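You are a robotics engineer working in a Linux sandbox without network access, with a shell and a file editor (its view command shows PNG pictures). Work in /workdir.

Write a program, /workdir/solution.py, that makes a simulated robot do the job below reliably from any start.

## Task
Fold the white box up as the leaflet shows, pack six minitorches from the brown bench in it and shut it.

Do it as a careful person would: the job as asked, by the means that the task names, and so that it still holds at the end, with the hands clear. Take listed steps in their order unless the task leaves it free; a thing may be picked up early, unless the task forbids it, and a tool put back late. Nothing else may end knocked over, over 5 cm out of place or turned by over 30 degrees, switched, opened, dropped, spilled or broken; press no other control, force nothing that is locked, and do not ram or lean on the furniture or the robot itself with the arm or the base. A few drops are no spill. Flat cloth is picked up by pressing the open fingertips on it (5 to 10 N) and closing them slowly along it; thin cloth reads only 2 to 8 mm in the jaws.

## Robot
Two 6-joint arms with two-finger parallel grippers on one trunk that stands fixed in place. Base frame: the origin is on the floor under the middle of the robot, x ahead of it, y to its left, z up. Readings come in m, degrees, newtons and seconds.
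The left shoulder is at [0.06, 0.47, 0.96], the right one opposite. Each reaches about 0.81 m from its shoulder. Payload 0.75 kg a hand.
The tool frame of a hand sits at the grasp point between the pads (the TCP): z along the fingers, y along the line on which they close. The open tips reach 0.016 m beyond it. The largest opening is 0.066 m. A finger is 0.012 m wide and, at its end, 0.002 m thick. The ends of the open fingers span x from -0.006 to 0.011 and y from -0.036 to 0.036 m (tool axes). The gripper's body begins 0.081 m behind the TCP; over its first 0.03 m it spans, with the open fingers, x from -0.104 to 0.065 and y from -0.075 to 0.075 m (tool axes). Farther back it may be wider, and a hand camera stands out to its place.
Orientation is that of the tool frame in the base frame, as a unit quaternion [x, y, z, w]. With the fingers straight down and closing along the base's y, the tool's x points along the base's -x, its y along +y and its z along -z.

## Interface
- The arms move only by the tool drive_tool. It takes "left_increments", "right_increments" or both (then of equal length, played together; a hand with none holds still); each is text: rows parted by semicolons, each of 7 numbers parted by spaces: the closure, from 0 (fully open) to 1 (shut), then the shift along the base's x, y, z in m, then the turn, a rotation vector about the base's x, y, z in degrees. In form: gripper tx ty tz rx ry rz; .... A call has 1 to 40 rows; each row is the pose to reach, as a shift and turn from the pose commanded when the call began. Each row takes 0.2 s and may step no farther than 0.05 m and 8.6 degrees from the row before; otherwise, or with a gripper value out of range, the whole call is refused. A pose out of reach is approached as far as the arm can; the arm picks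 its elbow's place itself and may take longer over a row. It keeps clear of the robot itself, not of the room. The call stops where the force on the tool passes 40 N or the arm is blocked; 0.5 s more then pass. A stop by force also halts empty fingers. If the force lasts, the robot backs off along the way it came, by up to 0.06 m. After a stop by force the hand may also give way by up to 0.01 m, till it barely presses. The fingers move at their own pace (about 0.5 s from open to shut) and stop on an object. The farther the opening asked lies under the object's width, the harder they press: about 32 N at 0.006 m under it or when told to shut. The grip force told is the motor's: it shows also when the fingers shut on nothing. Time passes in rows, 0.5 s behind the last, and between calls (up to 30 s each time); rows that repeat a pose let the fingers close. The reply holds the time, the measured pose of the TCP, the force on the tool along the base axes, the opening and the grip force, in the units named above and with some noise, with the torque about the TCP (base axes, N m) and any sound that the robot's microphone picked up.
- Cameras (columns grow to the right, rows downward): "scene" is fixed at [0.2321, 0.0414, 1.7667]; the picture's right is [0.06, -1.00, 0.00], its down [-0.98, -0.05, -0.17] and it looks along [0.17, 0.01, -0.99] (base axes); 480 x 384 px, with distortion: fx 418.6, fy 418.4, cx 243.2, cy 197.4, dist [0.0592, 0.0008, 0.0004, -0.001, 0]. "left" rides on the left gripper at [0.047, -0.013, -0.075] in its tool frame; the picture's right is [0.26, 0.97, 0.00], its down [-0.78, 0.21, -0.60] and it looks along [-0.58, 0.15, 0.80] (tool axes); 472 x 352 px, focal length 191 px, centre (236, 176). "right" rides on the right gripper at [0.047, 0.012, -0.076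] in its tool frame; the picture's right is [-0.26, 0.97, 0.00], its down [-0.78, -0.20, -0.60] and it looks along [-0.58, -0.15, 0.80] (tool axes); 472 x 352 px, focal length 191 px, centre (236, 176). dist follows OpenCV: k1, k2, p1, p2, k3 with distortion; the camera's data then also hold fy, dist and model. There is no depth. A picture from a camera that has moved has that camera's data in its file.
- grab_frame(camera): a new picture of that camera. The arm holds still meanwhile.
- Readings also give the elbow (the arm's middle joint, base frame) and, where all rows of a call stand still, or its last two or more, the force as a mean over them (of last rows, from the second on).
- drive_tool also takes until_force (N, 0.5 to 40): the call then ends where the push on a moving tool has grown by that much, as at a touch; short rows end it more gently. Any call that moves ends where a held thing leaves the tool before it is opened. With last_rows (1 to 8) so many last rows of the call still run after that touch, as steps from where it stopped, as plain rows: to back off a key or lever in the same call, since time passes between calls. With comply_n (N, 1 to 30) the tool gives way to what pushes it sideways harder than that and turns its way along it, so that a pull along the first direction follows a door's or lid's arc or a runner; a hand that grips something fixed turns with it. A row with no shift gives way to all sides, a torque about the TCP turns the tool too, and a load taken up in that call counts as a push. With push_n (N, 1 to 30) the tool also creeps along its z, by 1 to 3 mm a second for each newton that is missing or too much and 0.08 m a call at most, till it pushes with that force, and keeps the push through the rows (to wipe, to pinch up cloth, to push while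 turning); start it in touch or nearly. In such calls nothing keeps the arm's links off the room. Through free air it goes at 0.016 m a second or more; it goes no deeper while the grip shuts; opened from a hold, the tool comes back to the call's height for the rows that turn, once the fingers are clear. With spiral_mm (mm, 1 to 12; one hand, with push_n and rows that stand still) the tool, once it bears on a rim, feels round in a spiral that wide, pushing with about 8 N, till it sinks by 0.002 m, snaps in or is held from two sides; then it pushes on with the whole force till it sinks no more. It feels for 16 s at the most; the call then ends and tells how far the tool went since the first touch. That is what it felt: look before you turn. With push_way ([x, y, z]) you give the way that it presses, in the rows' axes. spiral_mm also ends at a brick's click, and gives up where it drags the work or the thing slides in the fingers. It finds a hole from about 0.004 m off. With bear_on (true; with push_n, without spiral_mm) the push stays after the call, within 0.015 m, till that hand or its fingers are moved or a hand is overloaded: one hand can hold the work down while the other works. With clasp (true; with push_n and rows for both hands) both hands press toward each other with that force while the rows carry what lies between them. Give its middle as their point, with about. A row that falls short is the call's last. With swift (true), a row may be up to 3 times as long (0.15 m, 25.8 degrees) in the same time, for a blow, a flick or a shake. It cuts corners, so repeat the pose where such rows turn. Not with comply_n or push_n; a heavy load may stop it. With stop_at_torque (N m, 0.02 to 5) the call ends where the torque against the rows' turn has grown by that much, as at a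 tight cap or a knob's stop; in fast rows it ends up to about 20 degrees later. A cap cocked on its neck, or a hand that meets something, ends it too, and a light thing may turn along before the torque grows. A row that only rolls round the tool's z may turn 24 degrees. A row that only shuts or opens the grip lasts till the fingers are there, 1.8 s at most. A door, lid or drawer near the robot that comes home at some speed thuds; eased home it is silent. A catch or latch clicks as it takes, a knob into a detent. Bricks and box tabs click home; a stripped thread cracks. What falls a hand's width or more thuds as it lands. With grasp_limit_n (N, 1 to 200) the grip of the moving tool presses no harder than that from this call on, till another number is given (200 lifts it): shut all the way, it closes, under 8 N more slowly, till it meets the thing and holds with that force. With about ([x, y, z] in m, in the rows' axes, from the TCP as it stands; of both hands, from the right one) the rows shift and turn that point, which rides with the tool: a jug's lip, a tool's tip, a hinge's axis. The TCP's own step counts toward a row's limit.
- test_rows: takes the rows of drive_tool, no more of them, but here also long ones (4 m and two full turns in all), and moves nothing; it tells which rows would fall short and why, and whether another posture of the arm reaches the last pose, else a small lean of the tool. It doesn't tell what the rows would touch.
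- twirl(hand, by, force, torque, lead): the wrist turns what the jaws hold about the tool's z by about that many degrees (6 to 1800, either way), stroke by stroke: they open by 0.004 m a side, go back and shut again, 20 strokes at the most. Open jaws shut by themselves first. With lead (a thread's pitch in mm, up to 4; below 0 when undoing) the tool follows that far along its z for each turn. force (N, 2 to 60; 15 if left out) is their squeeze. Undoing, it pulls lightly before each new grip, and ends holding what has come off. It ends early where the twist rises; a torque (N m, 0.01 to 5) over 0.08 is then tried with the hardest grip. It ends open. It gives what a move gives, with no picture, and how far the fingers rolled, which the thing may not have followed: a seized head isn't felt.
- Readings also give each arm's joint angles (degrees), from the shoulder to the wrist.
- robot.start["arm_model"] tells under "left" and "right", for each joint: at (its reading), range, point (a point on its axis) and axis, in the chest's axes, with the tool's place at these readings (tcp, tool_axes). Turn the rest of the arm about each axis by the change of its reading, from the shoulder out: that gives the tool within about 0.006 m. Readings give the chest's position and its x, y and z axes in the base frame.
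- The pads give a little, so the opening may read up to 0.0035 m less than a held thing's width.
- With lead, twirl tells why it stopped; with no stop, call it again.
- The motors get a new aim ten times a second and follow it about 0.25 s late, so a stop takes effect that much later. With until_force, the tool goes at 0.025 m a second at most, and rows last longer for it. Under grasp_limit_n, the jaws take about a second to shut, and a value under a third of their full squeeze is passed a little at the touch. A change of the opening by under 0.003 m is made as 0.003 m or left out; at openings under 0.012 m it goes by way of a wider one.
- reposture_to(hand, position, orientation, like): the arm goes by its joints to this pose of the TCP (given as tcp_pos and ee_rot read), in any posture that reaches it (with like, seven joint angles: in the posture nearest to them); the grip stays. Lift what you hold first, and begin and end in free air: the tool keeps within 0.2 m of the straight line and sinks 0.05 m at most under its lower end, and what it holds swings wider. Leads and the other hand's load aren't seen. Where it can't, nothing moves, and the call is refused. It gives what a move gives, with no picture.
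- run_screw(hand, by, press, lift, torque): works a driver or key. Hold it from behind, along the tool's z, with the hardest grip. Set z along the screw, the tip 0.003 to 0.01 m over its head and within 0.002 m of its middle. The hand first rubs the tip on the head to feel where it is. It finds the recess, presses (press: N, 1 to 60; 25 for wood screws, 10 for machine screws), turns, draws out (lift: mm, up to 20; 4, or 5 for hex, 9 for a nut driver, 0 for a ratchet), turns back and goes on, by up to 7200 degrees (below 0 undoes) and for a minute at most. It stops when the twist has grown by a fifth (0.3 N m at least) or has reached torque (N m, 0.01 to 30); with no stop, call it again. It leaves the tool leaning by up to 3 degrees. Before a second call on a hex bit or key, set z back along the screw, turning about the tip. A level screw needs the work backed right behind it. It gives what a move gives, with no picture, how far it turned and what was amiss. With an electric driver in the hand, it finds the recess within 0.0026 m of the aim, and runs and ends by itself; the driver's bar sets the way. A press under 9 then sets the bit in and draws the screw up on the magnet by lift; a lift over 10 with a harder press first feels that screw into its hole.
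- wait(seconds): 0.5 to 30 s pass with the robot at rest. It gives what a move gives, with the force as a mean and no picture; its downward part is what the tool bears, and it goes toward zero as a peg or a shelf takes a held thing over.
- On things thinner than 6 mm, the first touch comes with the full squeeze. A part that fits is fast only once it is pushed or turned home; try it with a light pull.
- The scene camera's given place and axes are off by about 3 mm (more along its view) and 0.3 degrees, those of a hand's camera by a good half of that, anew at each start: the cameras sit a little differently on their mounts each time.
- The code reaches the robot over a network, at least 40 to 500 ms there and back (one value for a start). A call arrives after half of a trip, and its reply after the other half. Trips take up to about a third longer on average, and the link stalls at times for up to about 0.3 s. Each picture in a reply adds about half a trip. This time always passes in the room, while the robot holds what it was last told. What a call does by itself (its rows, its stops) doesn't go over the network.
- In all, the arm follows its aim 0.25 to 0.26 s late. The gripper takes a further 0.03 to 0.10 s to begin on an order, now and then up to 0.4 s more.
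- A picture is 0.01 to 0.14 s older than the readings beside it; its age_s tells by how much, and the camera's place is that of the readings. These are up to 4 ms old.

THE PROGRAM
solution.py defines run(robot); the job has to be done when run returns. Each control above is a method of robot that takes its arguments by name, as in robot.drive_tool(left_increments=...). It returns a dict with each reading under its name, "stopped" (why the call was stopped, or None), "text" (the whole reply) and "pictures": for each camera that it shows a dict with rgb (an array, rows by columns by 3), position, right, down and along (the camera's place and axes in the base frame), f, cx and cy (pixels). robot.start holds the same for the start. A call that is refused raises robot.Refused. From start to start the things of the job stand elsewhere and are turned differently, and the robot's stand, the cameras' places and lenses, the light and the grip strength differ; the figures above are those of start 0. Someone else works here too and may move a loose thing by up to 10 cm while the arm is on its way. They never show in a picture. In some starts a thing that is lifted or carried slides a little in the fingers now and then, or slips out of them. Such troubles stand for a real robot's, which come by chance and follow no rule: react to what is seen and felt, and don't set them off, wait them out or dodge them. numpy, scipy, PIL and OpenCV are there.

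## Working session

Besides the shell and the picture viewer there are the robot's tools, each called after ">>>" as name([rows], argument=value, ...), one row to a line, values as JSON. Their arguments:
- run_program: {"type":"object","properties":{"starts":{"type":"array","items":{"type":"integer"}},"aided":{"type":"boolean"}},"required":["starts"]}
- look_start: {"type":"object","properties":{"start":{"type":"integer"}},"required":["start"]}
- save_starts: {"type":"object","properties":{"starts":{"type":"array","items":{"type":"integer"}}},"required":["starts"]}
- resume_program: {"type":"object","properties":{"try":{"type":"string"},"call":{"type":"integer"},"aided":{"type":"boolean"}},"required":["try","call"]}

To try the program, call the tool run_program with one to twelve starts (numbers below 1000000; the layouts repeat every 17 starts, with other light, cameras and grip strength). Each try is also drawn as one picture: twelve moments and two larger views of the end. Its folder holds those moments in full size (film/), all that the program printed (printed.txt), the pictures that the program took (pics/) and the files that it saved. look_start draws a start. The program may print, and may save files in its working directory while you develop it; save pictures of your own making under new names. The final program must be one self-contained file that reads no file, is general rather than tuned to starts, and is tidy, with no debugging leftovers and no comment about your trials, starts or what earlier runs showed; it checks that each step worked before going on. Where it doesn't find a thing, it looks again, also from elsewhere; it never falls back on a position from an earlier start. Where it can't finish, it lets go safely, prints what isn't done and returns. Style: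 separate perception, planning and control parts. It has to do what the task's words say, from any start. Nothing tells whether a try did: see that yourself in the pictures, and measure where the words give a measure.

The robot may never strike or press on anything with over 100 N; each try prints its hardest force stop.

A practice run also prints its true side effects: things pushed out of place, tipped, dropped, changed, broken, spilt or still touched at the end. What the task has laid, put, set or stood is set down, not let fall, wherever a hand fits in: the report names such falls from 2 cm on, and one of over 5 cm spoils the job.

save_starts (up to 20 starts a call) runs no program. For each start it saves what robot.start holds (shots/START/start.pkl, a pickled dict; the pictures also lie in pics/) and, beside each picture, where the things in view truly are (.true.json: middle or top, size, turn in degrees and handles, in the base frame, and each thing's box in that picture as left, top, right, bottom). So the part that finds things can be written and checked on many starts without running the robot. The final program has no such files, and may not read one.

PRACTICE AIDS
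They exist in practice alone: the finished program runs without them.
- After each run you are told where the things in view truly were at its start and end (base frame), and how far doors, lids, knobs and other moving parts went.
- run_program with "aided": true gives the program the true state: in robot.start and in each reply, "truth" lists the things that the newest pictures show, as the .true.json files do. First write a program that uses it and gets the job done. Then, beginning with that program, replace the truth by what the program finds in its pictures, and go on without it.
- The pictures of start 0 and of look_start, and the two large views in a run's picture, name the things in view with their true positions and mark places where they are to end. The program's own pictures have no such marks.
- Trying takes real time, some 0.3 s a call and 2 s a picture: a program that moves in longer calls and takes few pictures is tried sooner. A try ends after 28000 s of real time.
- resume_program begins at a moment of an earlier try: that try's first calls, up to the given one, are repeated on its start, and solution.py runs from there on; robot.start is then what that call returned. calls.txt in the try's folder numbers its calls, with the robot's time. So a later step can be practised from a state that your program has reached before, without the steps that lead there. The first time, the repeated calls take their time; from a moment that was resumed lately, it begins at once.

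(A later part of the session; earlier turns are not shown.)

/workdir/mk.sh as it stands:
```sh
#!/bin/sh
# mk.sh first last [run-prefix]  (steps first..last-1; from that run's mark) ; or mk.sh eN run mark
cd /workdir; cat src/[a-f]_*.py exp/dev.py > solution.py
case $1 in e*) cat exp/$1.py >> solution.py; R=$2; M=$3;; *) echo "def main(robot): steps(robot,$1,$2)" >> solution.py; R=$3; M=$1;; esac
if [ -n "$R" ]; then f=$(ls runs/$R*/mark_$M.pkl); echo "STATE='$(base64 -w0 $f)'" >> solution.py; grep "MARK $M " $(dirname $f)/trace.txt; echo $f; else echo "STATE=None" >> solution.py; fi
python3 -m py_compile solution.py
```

>>> run_program(starts=[112,113,114,115,116,117,118,119,120,121,122,123])

```text
start 112: the program ran to its end; ended at 1054 s after 401 calls; force stops 1, the hardest at 40 N; side effects: none; picture: runs/071_start112/film.png
truly, at the start (base frame, m): white box middle [0.441, 0.169, 0.741], turned -2.0 degrees; minitorch middle [0.594, -0.131, 0.749], turned -19.0 degrees; white box inside top [0.441, 0.171, 0.743], turned -2.0 degrees; minitorch middle [0.325, -0.145, 0.749], turned 14.0 degrees; minitorch middle [0.563, -0.066, 0.749], turned -7.0 degrees; minitorch middle [0.319, -0.052, 0.749], turned 4.0 degrees; minitorch middle [0.415, -0.059, 0.749], turned -1.0 degrees; minitorch middle [0.457, -0.12, 0.749], turned 10.0 degrees; white box left front ear middle [0.311, 0.062, 0.741], turned to -0.0 degrees (shut 90.0, open 0.0); white box left side middle [0.316, 0.174, 0.741], turned to 0.0 degrees (shut 90.0, open 0.0); white box inner wall middle [0.435, 0.004, 0.741], turned to -0.0 degrees (shut 90.0, open 0.0); white box front wall middle [0.437, 0.058, 0.741], turned to -0.0 degrees (shut 90.0, open 0.0);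 white box wall top middle [0.436, 0.031, 0.741], turned to -0.0 degrees (shut 90.0, open 0.0); white box left back ear middle [0.32, 0.284, 0.741], turned to 0.0 degrees (shut 90.0, open 0.0); white box back wall middle [0.446, 0.28, 0.741], turned to -0.0 degrees (shut 90.0, open 0.0); white box right front ear middle [0.562, 0.052, 0.741], turned to -0.0 degrees (shut 90.0, open 0.0)
truly, at the end (base frame, m): white box middle [0.341, 0.119, 0.741], turned 1.0 degrees; white box inside top [0.341, 0.12, 0.743], turned 1.0 degrees; white box back wall middle [0.34, 0.206, 0.766], turned to 87.5 degrees (shut 90.0, open 0.0)
truly, parts that move: white box left front ear turns from 90 (shut) to 0 (open) degrees: -0 at the start, -0.1 to 140 on the way, 89.6 at the end; white box left side turns from 90 (shut) to 0 (open) degrees: 0 at the start, 0 to 122.4 on the way, 89.5 at the end; white box inner wall turns from 90 (shut) to 0 (open) degrees: -0 at the start, -0 to 106 on the way, 96.5 at the end; white box front wall turns from 90 (shut) to 0 (open) degrees: -0 at the start, -1.5 to 91.6 on the way, 89.4 at the end; white box wall top turns from 90 (shut) to 0 (open) degrees: -0 at the start, -0.2 to 97.5 on the way, 82.6 at the end; white box left back ear turns from 90 (shut) to 0 (open) degrees: 0 at the start, 0 to 160.4 on the way, 90.6 at the end; white box back wall turns from 90 (shut) to 0 (open) degrees: -0 at the start, -0.3 to 90.6 on the way, 87.5 at the end; white box right front ear turns from 90 (shut) to 0 (open) degrees: -0 at the start, -0.4 to 140.8 on the way, 89.6 at the end
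A mishap (roll the inner wall in): a move was cut short (stopped in row 10 (right hand): the force on the tool passed its limit at 40 N (the readings are from after the stop); the commanded pose is now the measured one).
A mishap (shut the box): the box is not seen where it was.
The box is folded, packed and shut.

start 113: the program ran to its end; ended at 1099 s after 431 calls; force stops 0; side effects: none; picture: runs/071_start113/film.png
truly, at the start (base frame, m): white box middle [0.45, 0.154, 0.741], turned 29.0 degrees; minitorch middle [0.326, -0.194, 0.749], turned 17.0 degrees; white box inside top [0.449, 0.155, 0.743], turned 29.0 degrees; minitorch middle [0.612, -0.125, 0.749], turned 14.0 degrees; minitorch middle [0.458, -0.099, 0.749], turned -7.0 degrees; minitorch middle [0.347, -0.081, 0.749], turned -14.0 degrees; minitorch middle [0.539, -0.238, 0.749], turned 18.0 degrees; minitorch middle [0.42, -0.189, 0.749], turned -1.0 degrees; white box left side middle [0.339, 0.094, 0.741], turned to 0.0 degrees (shut 90.0, open 0.0); white box left back ear middle [0.287, 0.191, 0.742], turned to 0.0 degrees (shut 90.0, open 0.0); white box left front ear middle [0.393, -0.005, 0.742], turned to -0.0 degrees (shut 90.0, open 0.0); white box back wall middle [0.397, 0.251, 0.741], turned to 0.0 degrees (shut 90.0, open 0.0); white box front wall middle [0.503, 0.057, 0.742], turned to -0.0 degrees (shut 90.0, open 0.0); white box wall top middle [0.516, 0.033, 0.742], turned to -0.0 degrees (shut 90.0, open 0.0); white box left lid wing middle [0.243, 0.291, 0.741], turned to 0.0 degrees (shut 90.0, open 0.0); white box inner wall middle [0.529, 0.009, 0.742], turned to -0.0 degrees (shut 90.0, open 0.0)
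truly, at the end (base frame, m): white box middle [0.337, 0.112, 0.741], turned 0.0 degrees; white box inside top [0.337, 0.114, 0.743], turned 0.0 degrees; white box back wall middle [0.336, 0.2, 0.766], turned to 87.6 degrees (shut 90.0, open 0.0)
truly, parts that move: white box left side turns from 90 (shut) to 0 (open) degrees: 0 at the start, 0 to 122.7 on the way, 89.5 at the end; white box left back ear turns from 90 (shut) to 0 (open) degrees: 0 at the start, 0 to 160.7 on the way, 90.6 at the end; white box left front ear turns from 90 (shut) to 0 (open) degrees: -0 at the start, -0.1 to 139.7 on the way, 89.6 at the end; white box back wall turns from 90 (shut) to 0 (open) degrees: 0 at the start, -0.3 to 90.6 on the way, 87.6 at the end; white box front wall turns from 90 (shut) to 0 (open) degrees: -0 at the start, -0.3 to 91.4 on the way, 89.4 at the end; white box wall top turns from 90 (shut) to 0 (open) degrees: -0 at the start, -0.2 to 96.5 on the way, 85.9 at the end; white box left lid wing turns from 90 (shut) to 0 (open) degrees: 0 at the start, -1 to 158.4 on the way, 89.1 at the end; white box inner wall turns from 90 (shut) to 0 (open) degrees: -0 at the start, -0 to 109.5 on the way, 93.3 at the end
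A mishap (pack six torches): the box is not seen where it was.
The box is folded, packed and shut.

start 114: the program ran to its end; ended at 1124 s after 439 calls; force stops 0; side effects: none; picture: runs/071_start114/film.png
truly, at the start (base frame, m): white box middle [0.415, 0.083, 0.741], turned -16.0 degrees; minitorch middle [0.431, -0.276, 0.749], turned -9.0 degrees; white box inside top [0.415, 0.084, 0.743], turned -16.0 degrees; minitorch middle [0.624, -0.267, 0.749], turned -19.0 degrees; minitorch middle [0.582, -0.098, 0.749], turned -10.0 degrees; minitorch middle [0.359, -0.198, 0.749], turned 4.0 degrees; minitorch middle [0.334, -0.263, 0.749], turned -19.0 degrees; minitorch middle [0.461, -0.193, 0.749], turned 4.0 degrees; white box left front ear middle [0.263, 0.01, 0.741], turned to -0.0 degrees (shut 90.0, open 0.0); white box left side middle [0.294, 0.118, 0.741], turned to 0.0 degrees (shut 90.0, open 0.0); white box front wall middle [0.384, -0.024, 0.741], turned to -0.0 degrees (shut 90.0, open 0.0); white box wall top middle [0.376, -0.05, 0.741], turned to -0.0 degrees (shut 90.0, open 0.0); white box inner wall middle [0.368, -0.076, 0.741], turned to -0.0 degrees (shut 90.0, open 0.0); white box left back ear middle [0.326, 0.224, 0.741], turned to 0.0 degrees (shut 90.0, open 0.0); white box right front ear middle [0.504, -0.061, 0.741], turned to -0.0 degrees (shut 90.0, open 0.0); white box back wall middle [0.446, 0.189, 0.741], turned to -0.0 degrees (shut 90.0, open 0.0)
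truly, at the end (base frame, m): white box middle [0.338, 0.121, 0.741], turned -1.0 degrees; white box inside top [0.338, 0.123, 0.743], turned -1.0 degrees; white box back wall middle [0.339, 0.209, 0.766], turned to 87.5 degrees (shut 90.0, open 0.0)
truly, parts that move: white box left front ear turns from 90 (shut) to 0 (open) degrees: -0 at the start, -0.2 to 139.5 on the way, 89.6 at the end; white box left side turns from 90 (shut) to 0 (open) degrees: 0 at the start, 0 to 114.7 on the way, 89.5 at the end; white box front wall turns from 90 (shut) to 0 (open) degrees: -0 at the start, -1.4 to 91.6 on the way, 89.4 at the end; white box wall top turns from 90 (shut) to 0 (open) degrees: -0 at the start, -0.2 to 96.7 on the way, 86.3 at the end; white box inner wall turns from 90 (shut) to 0 (open) degrees: -0 at the start, -0 to 108.4 on the way, 92.9 at the end; white box left back ear turns from 90 (shut) to 0 (open) degrees: 0 at the start, 0 to 160 on the way, 90.2 at the end; white box right front ear turns from 90 (shut) to 0 (open) degrees: -0 at the start, -0.4 to 140 on the way, 89.6 at the end; white box back wall turns from 90 (shut) to 0 (open) degrees: -0 at the start, -0.2 to 90.5 on the way, 87.5 at the end
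The box is folded, packed and shut.

start 115: the program ran to its end; ended at 784 s after 281 calls; force stops 0; side effects: none; picture: runs/071_start115/film.png
truly, at the start (base frame, m): white box middle [0.459, 0.209, 0.741], turned -22.0 degrees; minitorch middle [0.317, -0.107, 0.749], turned -26.0 degrees; white box inside top [0.46, 0.21, 0.743], turned -22.0 degrees; minitorch middle [0.354, -0.184, 0.749], turned 15.0 degrees; minitorch middle [0.544, -0.228, 0.749], turned -25.0 degrees; minitorch middle [0.448, -0.166, 0.749], turned 18.0 degrees; minitorch middle [0.49, -0.068, 0.749], turned -1.0 degrees; minitorch middle [0.545, -0.153, 0.749], turned 12.0 degrees; white box left front ear middle [0.301, 0.152, 0.741], turned to -0.0 degrees (shut 90.0, open 0.0); white box front wall middle [0.417, 0.106, 0.741], turned to -0.0 degrees (shut 90.0, open 0.0); white box left side middle [0.343, 0.256, 0.741], turned to 0.0 degrees (shut 90.0, open 0.0); white box wall top middle [0.407, 0.081, 0.741], turned to -0.0 degrees (shut 90.0, open 0.0); white box inner wall middle [0.397, 0.056, 0.741], turned to -0.0 degrees (shut 90.0, open 0.0); white box left back ear middle [0.385, 0.358, 0.741], turned to 0.0 degrees (shut 90.0, open 0.0); white box right front ear middle [0.533, 0.057, 0.741], turned to -0.0 degrees (shut 90.0, open 0.0); white box back wall middle [0.501, 0.311, 0.741], turned to -0.0 degrees (shut 90.0, open 0.0)
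truly, at the end (base frame, m): white box middle [0.336, 0.121, 0.741], turned 3.0 degrees; minitorch middle [0.317, -0.107, 0.749], turned -26.0 degrees; white box inside top [0.336, 0.122, 0.743], turned 3.0 degrees; minitorch middle [0.354, -0.184, 0.749], turned 15.0 degrees; minitorch middle [0.544, -0.228, 0.749], turned -25.0 degrees; minitorch middle [0.448, -0.166, 0.749], turned 18.0 degrees; minitorch middle [0.49, -0.068, 0.749], turned -1.0 degrees; minitorch middle [0.545, -0.153, 0.749], turned 12.0 degrees; white box lid flap middle [0.321, 0.405, 0.86], turned to -1.4 degrees (shut 90.0, open 0.0); white box left lid wing middle [0.21, 0.314, 0.81], turned to 1.0 degrees (shut 90.0, open 0.0); white box lid middle [0.326, 0.318, 0.809], turned to -1.6 degrees (shut 90.0, open 0.0); white box right lid wing middle [0.441, 0.327, 0.81], turned to 1.0 degrees (shut 90.0, open 0.0); black plug middle [0.492, 0.68, 0.746], turned -90.0 degrees; white box back wall middle [0.331, 0.228, 0.754], turned to 32.1 degrees (shut 90.0, open 0.0); white box left back ear middle [0.257, 0.199, 0.766], turned to 91.2 degrees (shut 90.0, open 0.0); white box right back ear middle [0.407, 0.207, 0.766], turned to 91.7 degrees (shut 90.0, open 0.0)
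truly, parts that move: white box left front ear turns from 90 (shut) to 0 (open) degrees: -0 at the start, -0.1 to 140 on the way, 89.6 at the end; white box front wall turns from 90 (shut) to 0 (open) degrees: -0 at the start, -0.7 to 91.6 on the way, 89.4 at the end; white box left side turns from 90 (shut) to 0 (open) degrees: 0 at the start, 0 to 117.3 on the way, 88.9 at the end; white box wall top turns from 90 (shut) to 0 (open) degrees: -0 at the start, -0.2 to 96.5 on the way, 84.4 at the end; white box inner wall turns from 90 (shut) to 0 (open) degrees: -0 at the start, -0 to 109.1 on the way, 94.7 at the end; white box left back ear turns from 90 (shut) to 0 (open) degrees: 0 at the start, 0 to 161.2 on the way, 91.2 at the end; white box right front ear turns from 90 (shut) to 0 (open) degrees: -0 at the start, -0.4 to 140.4 on the way, 89.6 at the end; white box back wall turns from 90 (shut) to 0 (open) degrees: -0 at the start, -0.5 to 34.7 on the way, 32.1 at the end
A mishap (fold in the far wing): the left hand does not hold the far wing.
A mishap (fold in the far wing): the left hand does not hold the far wing.
A mishap (fold in the far wing): the left hand does not hold the far wing.
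A mishap (fold in the far wing): the left hand does not hold the far wing.
A mishap (fold in the far wing): the left hand does not hold the far wing.
A mishap (fold in the far wing): the left hand does not hold the far wing.
Giving up: it did not work in 6 tries. Not done: fold in the far wing; fold in the near wing; fold in the flap; pack six torches; shut the box.

start 116: the program ran to its end; ended at 1089 s after 430 calls; force stops 0; side effects: none; picture: runs/071_start116/film.png
truly, at the start (base frame, m): white box middle [0.419, 0.134, 0.741], turned 13.0 degrees; minitorch middle [0.423, -0.244, 0.749], turned 14.0 degrees; white box inside top [0.418, 0.135, 0.743], turned 13.0 degrees; minitorch middle [0.454, -0.142, 0.749], turned 21.0 degrees; minitorch middle [0.312, -0.119, 0.749], turned -27.0 degrees; minitorch middle [0.597, -0.17, 0.749], turned 1.0 degrees; minitorch middle [0.571, -0.249, 0.749], turned 7.0 degrees; minitorch middle [0.318, -0.213, 0.749], turned -2.0 degrees; white box left front ear middle [0.323, -0.005, 0.741], turned to -0.0 degrees (shut 90.0, open 0.0); white box left side middle [0.297, 0.105, 0.741], turned to 0.0 degrees (shut 90.0, open 0.0); white box front wall middle [0.444, 0.026, 0.741], turned to -0.0 degrees (shut 90.0, open 0.0); white box wall top middle [0.451, -0.001, 0.741], turned to -0.0 degrees (shut 90.0, open 0.0); white box inner wall middle [0.457, -0.027, 0.741], turned to -0.0 degrees (shut 90.0, open 0.0); white box left back ear middle [0.271, 0.212, 0.741], turned to 0.0 degrees (shut 90.0, open 0.0); white box back wall middle [0.393, 0.241, 0.741], turned to -0.0 degrees (shut 90.0, open 0.0); white box right front ear middle [0.567, 0.053, 0.741], turned to -0.0 degrees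 (shut 90.0, open 0.0)
truly, at the end (base frame, m): white box middle [0.334, 0.121, 0.741], turned 0.0 degrees; white box inside top [0.334, 0.123, 0.743], turned 0.0 degrees; black plug middle [0.492, 0.68, 0.746], turned -90.0 degrees; white box back wall middle [0.334, 0.209, 0.766], turned to 87.5 degrees (shut 90.0, open 0.0)
truly, parts that move: white box left front ear turns from 90 (shut) to 0 (open) degrees: -0 at the start, -0 to 139.9 on the way, 89.6 at the end; white box left side turns from 90 (shut) to 0 (open) degrees: 0 at the start, 0 to 116.1 on the way, 89.6 at the end; white box front wall turns from 90 (shut) to 0 (open) degrees: -0 at the start, -0.7 to 91.6 on the way, 89.4 at the end; white box wall top turns from 90 (shut) to 0 (open) degrees: -0 at the start, -0.2 to 97.8 on the way, 87.1 at the end; white box inner wall turns from 90 (shut) to 0 (open) degrees: -0 at the start, -0 to 109.5 on the way, 92 at the end; white box left back ear turns from 90 (shut) to 0 (open) degrees: 0 at the start, -0.3 to 160.4 on the way, 90.2 at the end; white box back wall turns from 90 (shut) to 0 (open) degrees: -0 at the start, -0.5 to 90.6 on the way, 87.5 at the end; white box right front ear turns from 90 (shut) to 0 (open) degrees: -0 at the start, -0.5 to 140 on the way, 89.6 at the end
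The box is folded, packed and shut.

start 117: the program ran to its end; ended at 1079 s after 422 calls; force stops 0; side effects: none; picture: runs/071_start117/film.png
truly, at the start (base frame, m): white box middle [0.456, 0.08, 0.741], turned 13.0 degrees; minitorch middle [0.449, -0.163, 0.749], turned 0.0 degrees; white box inside top [0.456, 0.082, 0.743], turned 13.0 degrees; minitorch middle [0.599, -0.152, 0.749], turned 18.0 degrees; minitorch middle [0.454, -0.239, 0.749], turned 19.0 degrees; minitorch middle [0.318, -0.129, 0.749], turned -11.0 degrees; minitorch middle [0.348, -0.237, 0.749], turned 20.0 degrees; minitorch middle [0.593, -0.246, 0.749], turned -14.0 degrees; white box left side middle [0.333, 0.053, 0.741], turned to 0.0 degrees (shut 90.0, open 0.0); white box left back ear middle [0.309, 0.16, 0.741], turned to 0.0 degrees (shut 90.0, open 0.0); white box left front ear middle [0.358, -0.057, 0.741], turned to -0.0 degrees (shut 90.0, open 0.0); white box back wall middle [0.432, 0.188, 0.741], turned to -0.0 degrees (shut 90.0, open 0.0); white box front wall middle [0.48, -0.028, 0.741], turned to -0.0 degrees (shut 90.0, open 0.0); white box wall top middle [0.486, -0.054, 0.741], turned to -0.0 degrees (shut 90.0, open 0.0); white box left lid wing middle [0.295, 0.269, 0.741], turned to 0.0 degrees (shut 90.0, open 0.0); white box inner wall middle [0.492, -0.081, 0.741], turned to -0.0 degrees (shut 90.0, open 0.0)
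truly, at the end (base frame, m): white box middle [0.336, 0.12, 0.741], turned -1.0 degrees; white box inside top [0.336, 0.122, 0.743], turned -1.0 degrees; black plug middle [0.491, 0.68, 0.746], turned -90.0 degrees; white box back wall middle [0.337, 0.208, 0.766], turned to 87.5 degrees (shut 90.0, open 0.0)
truly, parts that move: white box left side turns from 90 (shut) to 0 (open) degrees: 0 at the start, 0 to 119.1 on the way, 89.5 at the end; white box left back ear turns from 90 (shut) to 0 (open) degrees: 0 at the start, -0.1 to 160 on the way, 90.3 at the end; white box left front ear turns from 90 (shut) to 0 (open) degrees: -0 at the start, -0.3 to 139.5 on the way, 89.6 at the end; white box back wall turns from 90 (shut) to 0 (open) degrees: -0 at the start, -0.5 to 90.6 on the way, 87.5 at the end; white box front wall turns from 90 (shut) to 0 (open) degrees: -0 at the start, -0.9 to 91.6 on the way, 89.4 at the end; white box wall top turns from 90 (shut) to 0 (open) degrees: -0 at the start, -0.2 to 97.6 on the way, 87.1 at the end; white box left lid wing turns from 90 (shut) to 0 (open) degrees: 0 at the start, -0.8 to 158.6 on the way, 89.4 at the end; white box inner wall turns from 90 (shut) to 0 (open) degrees: -0 at the start, -0 to 109.2 on the way, 92 at the end
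The box is folded, packed and shut.

start 118: the program ran to its end; ended at 1057 s after 406 calls; force stops 0; side effects: none; picture: runs/071_start118/film.png
truly, at the start (base frame, m): white box middle [0.416, 0.111, 0.741], turned 17.0 degrees; minitorch middle [0.628, -0.207, 0.749], turned 0.0 degrees; white box inside top [0.415, 0.112, 0.743], turned 17.0 degrees; minitorch middle [0.319, -0.118, 0.749], turned 9.0 degrees; minitorch middle [0.555, -0.135, 0.749], turned 0.0 degrees; minitorch middle [0.324, -0.195, 0.749], turned 7.0 degrees; minitorch middle [0.45, -0.134, 0.749], turned -11.0 degrees; minitorch middle [0.469, -0.214, 0.749], turned -2.0 degrees; white box left side middle [0.296, 0.074, 0.741], turned to 0.0 degrees (shut 90.0, open 0.0); white box left front ear middle [0.329, -0.033, 0.741], turned to -0.0 degrees (shut 90.0, open 0.0); white box front wall middle [0.448, 0.005, 0.741], turned to -0.0 degrees (shut 90.0, open 0.0); white box wall top middle [0.456, -0.021, 0.741], turned to -0.0 degrees (shut 90.0, open 0.0); white box inner wall middle [0.464, -0.047, 0.741], turned to -0.0 degrees (shut 90.0, open 0.0); white box left back ear middle [0.263, 0.179, 0.741], turned to 0.0 degrees (shut 90.0, open 0.0); white box back wall middle [0.383, 0.217, 0.741], turned to -0.0 degrees (shut 90.0, open 0.0); white box right side middle [0.536, 0.148, 0.741], turned to 0.0 degrees (shut 90.0, open 0.0)
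truly, at the end (base frame, m): white box middle [0.335, 0.121, 0.741], turned 1.0 degrees; white box inside top [0.335, 0.123, 0.743], turned 1.0 degrees; white box back wall middle [0.334, 0.209, 0.766], turned to 87.5 degrees (shut 90.0, open 0.0)
truly, parts that move: white box left side turns from 90 (shut) to 0 (open) degrees: 0 at the start, 0 to 115.8 on the way, 89.5 at the end; white box left front ear turns from 90 (shut) to 0 (open) degrees: -0 at the start, -0.1 to 140 on the way, 89.6 at the end; white box front wall turns from 90 (shut) to 0 (open) degrees: -0 at the start, -1.4 to 91.6 on the way, 89.4 at the end; white box wall top turns from 90 (shut) to 0 (open) degrees: -0 at the start, -0.2 to 97 on the way, 85.3 at the end; white box inner wall turns from 90 (shut) to 0 (open) degrees: -0 at the start, -0 to 108.9 on the way, 93.9 at the end; white box left back ear turns from 90 (shut) to 0 (open) degrees: 0 at the start, 0 to 160.1 on the way, 90.4 at the end; white box back wall turns from 90 (shut) to 0 (open) degrees: -0 at the start, -0.4 to 90.6 on the way, 87.5 at the end; white box right side turns from 90 (shut) to 0 (open) degrees: 0 at the start, 0 to 117.1 on the way, 89.5 at the end
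The box is folded, packed and shut.

start 119: the program ran to its end; ended at 1178 s after 443 calls; force stops 0; side effects: none; picture: runs/071_start119/film.png
truly, at the start (base frame, m): white box middle [0.453, 0.084, 0.741], turned 4.0 degrees; minitorch middle [0.413, -0.22, 0.749], turned 10.0 degrees; white box inside top [0.453, 0.086, 0.743], turned 4.0 degrees; minitorch middle [0.619, -0.194, 0.749], turned 16.0 degrees; minitorch middle [0.356, -0.164, 0.749], turned -7.0 degrees; minitorch middle [0.314, -0.24, 0.749], turned 4.0 degrees; minitorch middle [0.605, -0.136, 0.749], turned -3.0 degrees; minitorch middle [0.457, -0.165, 0.749], turned -4.0 degrees; white box left side middle [0.328, 0.075, 0.741], turned to 0.0 degrees (shut 90.0, open 0.0); white box left front ear middle [0.336, -0.038, 0.741], turned to -0.0 degrees (shut 90.0, open 0.0); white box front wall middle [0.462, -0.026, 0.741], turned to -0.0 degrees (shut 90.0, open 0.0); white box left back ear middle [0.32, 0.184, 0.741], turned to 0.0 degrees (shut 90.0, open 0.0); white box wall top middle [0.464, -0.054, 0.741], turned to -0.0 degrees (shut 90.0, open 0.0); white box inner wall middle [0.466, -0.081, 0.741], turned to -0.0 degrees (shut 90.0, open 0.0); white box back wall middle [0.445, 0.194, 0.741], turned to -0.0 degrees (shut 90.0, open 0.0); white box right side middle [0.579, 0.094, 0.741], turned to 0.0 degrees (shut 90.0, open 0.0)
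truly, at the end (base frame, m): white box middle [0.334, 0.123, 0.741], turned 1.0 degrees; white box inside top [0.334, 0.125, 0.743], turned 1.0 degrees; white box back wall middle [0.332, 0.211, 0.766], turned to 87.6 degrees (shut 90.0, open 0.0)
truly, parts that move: white box left side turns from 90 (shut) to 0 (open) degrees: 0 at the start, 0 to 116.2 on the way, 89.6 at the end; white box left front ear turns from 90 (shut) to 0 (open) degrees: -0 at the start, -0.1 to 139.5 on the way, 89.6 at the end; white box front wall turns from 90 (shut) to 0 (open) degrees: -0 at the start, -0.5 to 91.7 on the way, 89.4 at the end; white box left back ear turns from 90 (shut) to 0 (open) degrees: 0 at the start, 0 to 160.3 on the way, 90.7 at the end; white box wall top turns from 90 (shut) to 0 (open) degrees: -0 at the start, -0.2 to 95.2 on the way, 85.2 at the end; white box inner wall turns from 90 (shut) to 0 (open) degrees: -0 at the start, -0 to 109.2 on the way, 94 at the end; white box back wall turns from 90 (shut) to 0 (open) degrees: -0 at the start, -0.2 to 90.6 on the way, 87.6 at the end; white box right side turns from 90 (shut) to 0 (open) degrees: 0 at the start, 0 to 117 on the way, 89.6 at the end
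A torch has slipped out of the left hand.
The box is folded, packed and shut.

start 120: the program ran to its end; ended at 1191 s after 431 calls; force stops 0; side effects: none; picture: runs/071_start120/film.png
truly, at the start (base frame, m): white box middle [0.425, 0.078, 0.741], turned -12.0 degrees; minitorch middle [0.328, -0.228, 0.749], turned 5.0 degrees; white box inside top [0.426, 0.08, 0.743], turned -12.0 degrees; minitorch middle [0.326, -0.166, 0.749], turned 0.0 degrees; minitorch middle [0.461, -0.165, 0.749], turned -4.0 degrees; minitorch middle [0.57, -0.227, 0.749], turned 2.0 degrees; minitorch middle [0.554, -0.138, 0.749], turned 1.0 degrees; minitorch middle [0.464, -0.225, 0.749], turned 1.0 degrees; white box left side middle [0.303, 0.105, 0.741], turned to 0.0 degrees (shut 90.0, open 0.0); white box front wall middle [0.402, -0.03, 0.741], turned to -0.0 degrees (shut 90.0, open 0.0); white box left front ear middle [0.279, -0.005, 0.741], turned to -0.0 degrees (shut 90.0, open 0.0); white box wall top middle [0.396, -0.057, 0.741], turned to -0.0 degrees (shut 90.0, open 0.0); white box inner wall middle [0.39, -0.083, 0.741], turned to -0.0 degrees (shut 90.0, open 0.0); white box left back ear middle [0.326, 0.213, 0.741], turned to 0.0 degrees (shut 90.0, open 0.0); white box back wall middle [0.449, 0.186, 0.741], turned to -0.0 degrees (shut 90.0, open 0.0); white box right side middle [0.548, 0.051, 0.741], turned to 0.0 degrees (shut 90.0, open 0.0)
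truly, at the end (base frame, m): white box middle [0.338, 0.122, 0.741], turned -1.0 degrees; white box inside top [0.338, 0.124, 0.743], turned -1.0 degrees; white box back wall middle [0.34, 0.21, 0.766], turned to 87.6 degrees (shut 90.0, open 0.0)
truly, parts that move: white box left side turns from 90 (shut) to 0 (open) degrees: 0 at the start, 0 to 116.1 on the way, 89.6 at the end; white box front wall turns from 90 (shut) to 0 (open) degrees: -0 at the start, -1.2 to 91.6 on the way, 89.4 at the end; white box left front ear turns from 90 (shut) to 0 (open) degrees: -0 at the start, -0.4 to 139.7 on the way, 89.6 at the end; white box wall top turns from 90 (shut) to 0 (open) degrees: -0 at the start, -0.2 to 96.5 on the way, 85.9 at the end; white box inner wall turns from 90 (shut) to 0 (open) degrees: -0 at the start, -0 to 109.3 on the way, 93.2 at the end; white box left back ear turns from 90 (shut) to 0 (open) degrees: 0 at the start, 0 to 160 on the way, 90.8 at the end; white box back wall turns from 90 (shut) to 0 (open) degrees: -0 at the start, -0.7 to 90.6 on the way, 87.6 at the end; white box right side turns from 90 (shut) to 0 (open) degrees: 0 at the start, 0 to 122.8 on the way, 89.6 at the end
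The box is folded, packed and shut.

start 121: the program ran to its end; ended at 966 s after 373 calls; force stops 0; side effects: none; picture: runs/071_start121/film.png
truly, at the start (base frame, m): white box middle [0.447, 0.198, 0.741], turned -2.0 degrees; minitorch middle [0.416, -0.129, 0.749], turned -12.0 degrees; white box inside top [0.447, 0.2, 0.743], turned -2.0 degrees; minitorch middle [0.45, -0.045, 0.749], turned -4.0 degrees; minitorch middle [0.311, -0.116, 0.749], turned -16.0 degrees; minitorch middle [0.36, -0.059, 0.749], turned -1.0 degrees; minitorch middle [0.548, -0.069, 0.749], turned 5.0 degrees; minitorch middle [0.606, -0.141, 0.749], turned -22.0 degrees; white box left side middle [0.322, 0.203, 0.741], turned to 0.0 degrees (shut 90.0, open 0.0); white box left front ear middle [0.317, 0.091, 0.741], turned to -0.0 degrees (shut 90.0, open 0.0); white box front wall middle [0.443, 0.087, 0.741], turned to -0.0 degrees (shut 90.0, open 0.0); white box wall top middle [0.442, 0.06, 0.741], turned to -0.0 degrees (shut 90.0, open 0.0); white box inner wall middle [0.441, 0.033, 0.741], turned to -0.0 degrees (shut 90.0, open 0.0); white box left back ear middle [0.326, 0.313, 0.741], turned to 0.0 degrees (shut 90.0, open 0.0); white box back wall middle [0.452, 0.309, 0.741], turned to -0.0 degrees (shut 90.0, open 0.0); white box right front ear middle [0.568, 0.081, 0.741], turned to -0.0 degrees (shut 90.0, open 0.0)
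truly, at the end (base frame, m): white box middle [0.34, 0.113, 0.741], turned 1.0 degrees; white box inside top [0.34, 0.114, 0.743], turned 1.0 degrees; white box back wall middle [0.339, 0.2, 0.766], turned to 87.5 degrees (shut 90.0, open 0.0)
truly, parts that move: white box left side turns from 90 (shut) to 0 (open) degrees: 0 at the start, 0 to 117 on the way, 89.5 at the end; white box left front ear turns from 90 (shut) to 0 (open) degrees: -0 at the start, -0.1 to 139.6 on the way, 89.6 at the end; white box front wall turns from 90 (shut) to 0 (open) degrees: -0 at the start, -1.6 to 91.5 on the way, 89.4 at the end; white box wall top turns from 90 (shut) to 0 (open) degrees: -0 at the start, -0.2 to 96.8 on the way, 84.3 at the end; white box inner wall turns from 90 (shut) to 0 (open) degrees: -0 at the start, -0 to 107.7 on the way, 94.8 at the end; white box left back ear turns from 90 (shut) to 0 (open) degrees: 0 at the start, 0 to 160.8 on the way, 90.4 at the end; white box back wall turns from 90 (shut) to 0 (open) degrees: -0 at the start, -0.3 to 90.6 on the way, 87.5 at the end; white box right front ear turns from 90 (shut) to 0 (open) degrees: -0 at the start, -0.3 to 140 on the way, 89.6 at the end
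The box is folded, packed and shut.

start 122: the program ran to its end; ended at 1214 s after 435 calls; force stops 0; side effects: none; picture: runs/071_start122/film.png
truly, at the start (base frame, m): white box middle [0.459, 0.229, 0.741], turned 20.0 degrees; minitorch middle [0.586, 0.016, 0.749], turned 21.0 degrees; white box inside top [0.458, 0.231, 0.743], turned 20.0 degrees; minitorch middle [0.451, -0.039, 0.749], turned -2.0 degrees; minitorch middle [0.349, -0.066, 0.749], turned -33.0 degrees; minitorch middle [0.308, 0.018, 0.749], turned 11.0 degrees; minitorch middle [0.435, -0.143, 0.749], turned 19.0 degrees; minitorch middle [0.593, -0.092, 0.749], turned 11.0 degrees; white box back wall middle [0.421, 0.333, 0.741], turned to -0.0 degrees (shut 90.0, open 0.0); white box left side middle [0.341, 0.186, 0.741], turned to 0.0 degrees (shut 90.0, open 0.0); white box left back ear middle [0.303, 0.289, 0.741], turned to 0.0 degrees (shut 90.0, open 0.0); white box front wall middle [0.498, 0.126, 0.741], turned to -0.0 degrees (shut 90.0, open 0.0); white box lid middle [0.384, 0.432, 0.741], turned to 0.0 degrees (shut 90.0, open 0.0); white box left front ear middle [0.38, 0.08, 0.741], turned to -0.0 degrees (shut 90.0, open 0.0); white box left lid wing middle [0.274, 0.395, 0.741], turned to 0.0 degrees (shut 90.0, open 0.0); white box right side middle [0.577, 0.273, 0.741], turned to 0.0 degrees (shut 90.0, open 0.0)
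truly, at the end (base frame, m): white box middle [0.336, 0.121, 0.741], turned -1.0 degrees; white box inside top [0.336, 0.123, 0.743], turned -1.0 degrees; white box back wall middle [0.337, 0.209, 0.766], turned to 87.6 degrees (shut 90.0, open 0.0)
truly, parts that move: white box back wall turns from 90 (shut) to 0 (open) degrees: -0 at the start, -0.4 to 90.6 on the way, 87.6 at the end; white box left side turns from 90 (shut) to 0 (open) degrees: 0 at the start, 0 to 118.3 on the way, 89.5 at the end; white box left back ear turns from 90 (shut) to 0 (open) degrees: 0 at the start, 0 to 160.4 on the way, 90.8 at the end; white box front wall turns from 90 (shut) to 0 (open) degrees: -0 at the start, -1 to 91.6 on the way, 89.4 at the end; white box lid turns from 90 (shut) to 0 (open) degrees: 0 at the start, -4.7 to 93.3 on the way, 93.3 at the end; white box left front ear turns from 90 (shut) to 0 (open) degrees: -0 at the start, -0.3 to 139.5 on the way, 89.6 at the end; white box left lid wing turns from 90 (shut) to 0 (open) degrees: 0 at the start, 0 to 158.1 on the way, 89.1 at the end; white box right side turns from 90 (shut) to 0 (open) degrees: 0 at the start, 0 to 124.3 on the way, 89.5 at the end
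Not yet done: fold in the near wing.
The box is folded, packed and shut.

start 123: the program ran to its end; ended at 1134 s after 418 calls; force stops 0; side effects: none; picture: runs/071_start123/film.png
truly, at the start (base frame, m): white box middle [0.458, 0.152, 0.741], turned 6.0 degrees; minitorch middle [0.648, -0.13, 0.749], turned 22.0 degrees; white box inside top [0.458, 0.154, 0.743], turned 6.0 degrees; minitorch middle [0.314, -0.108, 0.749], turned 1.0 degrees; minitorch middle [0.398, -0.164, 0.749], turned -12.0 degrees; minitorch middle [0.405, -0.231, 0.749], turned -4.0 degrees; minitorch middle [0.409, -0.098, 0.749], turned -7.0 degrees; minitorch middle [0.497, -0.166, 0.749], turned -7.0 degrees; white box left side middle [0.333, 0.139, 0.741], turned to 0.0 degrees (shut 90.0, open 0.0); white box left front ear middle [0.344, 0.028, 0.741], turned to -0.0 degrees (shut 90.0, open 0.0); white box left back ear middle [0.322, 0.249, 0.741], turned to 0.0 degrees (shut 90.0, open 0.0); white box front wall middle [0.469, 0.042, 0.741], turned to -0.0 degrees (shut 90.0, open 0.0); white box back wall middle [0.447, 0.262, 0.741], turned to -0.0 degrees (shut 90.0, open 0.0); white box wall top middle [0.472, 0.015, 0.741], turned to -0.0 degrees (shut 90.0, open 0.0); white box inner wall middle [0.475, -0.012, 0.741], turned to -0.0 degrees (shut 90.0, open 0.0); white box left lid wing middle [0.321, 0.359, 0.741], turned to 0.0 degrees (shut 90.0, open 0.0)
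truly, at the end (base frame, m): white box middle [0.336, 0.124, 0.741], turned -1.0 degrees; white box inside top [0.336, 0.126, 0.743], turned -1.0 degrees; black plug middle [0.492, 0.68, 0.746], turned -90.0 degrees; white box back wall middle [0.337, 0.212, 0.766], turned to 87.6 degrees (shut 90.0, open 0.0)
truly, parts that move: white box left side turns from 90 (shut) to 0 (open) degrees: 0 at the start, 0 to 116.3 on the way, 89.5 at the end; white box left front ear turns from 90 (shut) to 0 (open) degrees: -0 at the start, -0.4 to 140.1 on the way, 89.6 at the end; white box left back ear turns from 90 (shut) to 0 (open) degrees: 0 at the start, 0 to 160 on the way, 90.8 at the end; white box front wall turns from 90 (shut) to 0 (open) degrees: -0 at the start, -0.6 to 91.7 on the way, 89.4 at the end; white box back wall turns from 90 (shut) to 0 (open) degrees: -0 at the start, -0.4 to 90.6 on the way, 87.6 at the end; white box wall top turns from 90 (shut) to 0 (open) degrees: -0 at the start, -0.2 to 97.6 on the way, 86.7 at the end; white box inner wall turns from 90 (shut) to 0 (open) degrees: -0 at the start, -0 to 109.4 on the way, 92.4 at the end; white box left lid wing turns from 90 (shut) to 0 (open) degrees: 0 at the start, 0 to 156.4 on the way, 89.1 at the end
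The box is folded, packed and shut.
```

View /workdir/runs/071_start115/film.png

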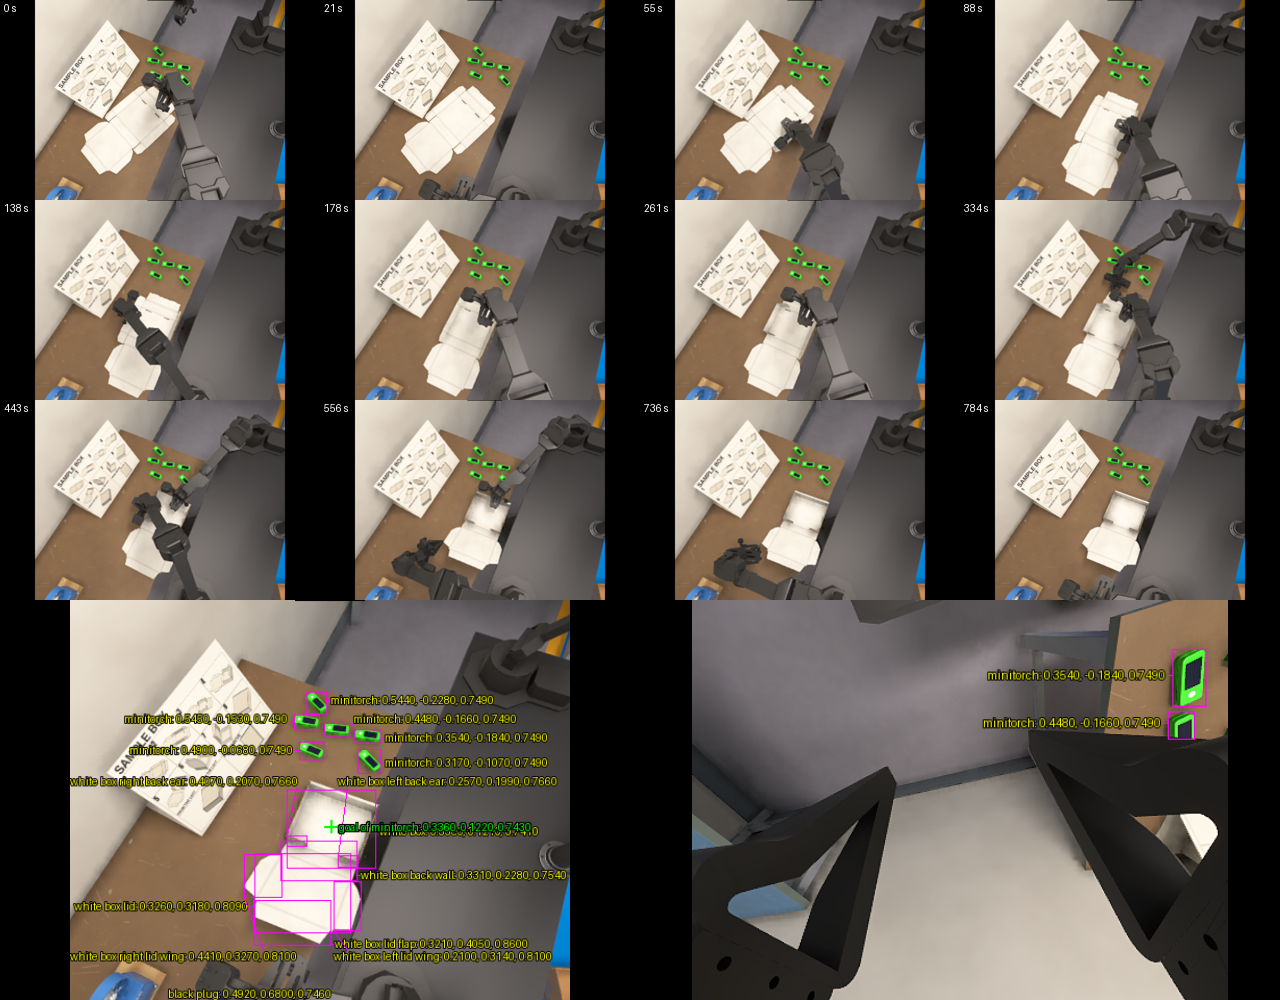

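```bash
cd /workdir; python3 exp/chk.py 071_; ls runs/071_start115; sed -n 190,290p runs/071_start115/calls.txt | cut -c1-150; ls runs/071_start115/pics | grep png | tail -30
```

```text
/071_start112 in 0  ['A mishap (roll the inner wall in): a move was cut short (stopped in ro', 'A mishap (shut the box): the box is not seen where it was.']
/071_start113 in 0  ['A mishap (pack six torches): the box is not seen where it was.']
/071_start114 in 0  []
/071_start115 in 0  ['A mishap (fold in the far wing): the left hand does not hold the far w', 'A mishap (fold in the far wing): the left hand does not hold the far w', 'A mishap (fold in the far wing): the left hand does not hold the far w', 'A mishap (fold in the far wing): the left hand does not hold the far w', 'A mishap (fold in the far wing): the left hand does not hold the far w', 'A mishap (fold in the far wing): the left hand does not hold the far w', 'Giving up: it did not work in 6 tries. Not done: fold in the far wing;']
/071_start116 in 0  []
/071_start117 in 0  []
/071_start118 in 0  []
/071_start119 in 0  []
/071_start120 in 0  []
/071_start121 in 0  []
/071_start122 in 0  ['Not yet done: fold in the near wing.']
/071_start123 in 0  []
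calls.txt
film
film.png
pics
printed.txt
solution.py
190 520.0 s drive_tool
191 526.6 s drive_tool
192 528.6 s drive_tool
193 528.8 s grab_frame
194 536.6 s drive_tool
195 536.8 s grab_frame
196 541.1 s drive_tool
197 542.6 s drive_tool
198 549.5 s drive_tool
199 550.6 s drive_tool
200 551.5 s drive_tool
201 555.5 s drive_tool
202 558.6 s drive_tool
203 566.9 s drive_tool
204 569.2 s drive_tool
205 571.1 s drive_tool
206 572.0 s reposture_to
207 577.8 s drive_tool
208 578.8 s reposture_to
209 583.3 s drive_tool
210 583.4 s grab_frame
211 591.6 s drive_tool
212 591.7 s grab_frame
213 595.7 s drive_tool
214 597.2 s drive_tool
215 601.8 s drive_tool
216 602.9 s drive_tool
217 603.7 s drive_tool
218 604.6 s drive_tool
219 608.1 s drive_tool
220 610.4 s drive_tool
221 612.4 s drive_tool
222 618.3 s drive_tool
223 622.8 s drive_tool
224 623.0 s grab_frame
225 629.9 s drive_tool
226 630.0 s grab_frame
227 634.4 s drive_tool
228 635.9 s drive_tool
229 640.9 s drive_tool
230 642.0 s drive_tool
231 642.8 s drive_tool
232 643.7 s drive_tool
233 647.1 s drive_tool
234 649.8 s drive_tool
235 651.9 s drive_tool
236 657.8 s drive_tool
237 662.3 s drive_tool
238 662.4 s grab_frame
239 669.4 s drive_tool
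240 669.5 s grab_frame
241 673.5 s drive_tool
242 675.0 s drive_tool
243 680.0 s drive_tool
244 681.1 s drive_tool
245 681.9 s drive_tool
246 682.8 s drive_tool
247 686.3 s drive_tool
248 688.6 s drive_tool
249 690.8 s drive_tool
250 696.7 s drive_tool
251 701.2 s drive_tool
252 701.3 s grab_frame
253 708.3 s drive_tool
254 708.4 s grab_frame
255 712.8 s drive_tool
256 714.3 s drive_tool
257 719.3 s drive_tool
258 720.4 s drive_tool
259 721.2 s drive_tool
260 722.1 s drive_tool
261 725.6 s drive_tool
262 728.0 s drive_tool
263 729.9 s drive_tool
264 735.8 s drive_tool
265 740.3 s drive_tool
266 740.4 s grab_frame
267 747.4 s drive_tool
268 747.5 s grab_frame
269 751.9 s drive_tool
270 753.4 s drive_tool
271 758.4 s drive_tool
272 759.5 s drive_tool
273 760.4 s drive_tool
274 761.2 s drive_tool
275 764.7 s drive_tool
276 767.4 s drive_tool
277 769.2 s drive_tool
278 775.1 s drive_tool
279 779.6 s drive_tool
280 779.7 s grab_frame
281 783.5 s drive_tool
122_left.png
132_left.png
134_right.png
136_left.png
147_left.png
149_right.png
152_left.png
161_left.png
163_scene.png
165_left.png
167_scene.png
169_left.png
183_right.png
186_left.png
188_left.png
216_left.png
219_right.png
231_left.png
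233_right.png
249_left.png
252_right.png
265_left.png
267_right.png
280_left.png
282_right.png
295_left.png
297_right.png
310_left.png
312_right.png
325_left.png
```

```bash
cd /workdir && cp v/a.png v/b.png && ./mk.sh 0 12 && cat exp/ovl.py | head -40
```

```text
exec(open('/workdir/exp/off.py').read())
# ovl.py zoom run:call[:k] ...   overlay of the outline after observe (or as believed if it is rejected)
def overlay(spec,zoom):
    run,call,*k=spec.split(':'); n,v,B,q,gaps,truth,tbox=[l for l in looks(run) if l[0]==int(call)][int(k[0]) if k else 0]
    ok=B.observe(v); c=B.camera(v)
    scr=[b for b in B.screens(q,gaps) if b[0].distance(carry(inverse(b[1]),c[:3,3]))>0]
    _,_,px,nm,bl=box_outline(v,c,B.frames(),scr); f=v.steps(px,nm,4,pallor,card_ends)
    im=cv2.resize(np.uint8(v.rgb[...,::-1]),None,fx=zoom,fy=zoom,interpolation=cv2.INTER_CUBIC)
    for p,g in zip(px,f): cv2.circle(im,tuple(np.int32(p*zoom)),int(zoom//2+1),(0,0,255) if np.isnan(g) else (0,200,0) if abs(g)<1.2 else (255,0,0),-1)
    cv2.putText(im,'%s %s %.2f'%(spec,ok,B.last[0]),(5,20),0,0.6,(0,255,255),2)
    return cv2.resize(im,(int(472*zoom),int(352*zoom)))
if __name__=='__main__':
    o=[overlay(a,float(sys.argv[1])) for a in sys.argv[2:]]
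    while len(o)%2 and len(o)>1: o.append(o[0]*0)
    cv2.imwrite('/workdir/v/a.png',np.vstack([np.hstack(o[k:k+2]) for k in range(0,len(o),2)]))
```

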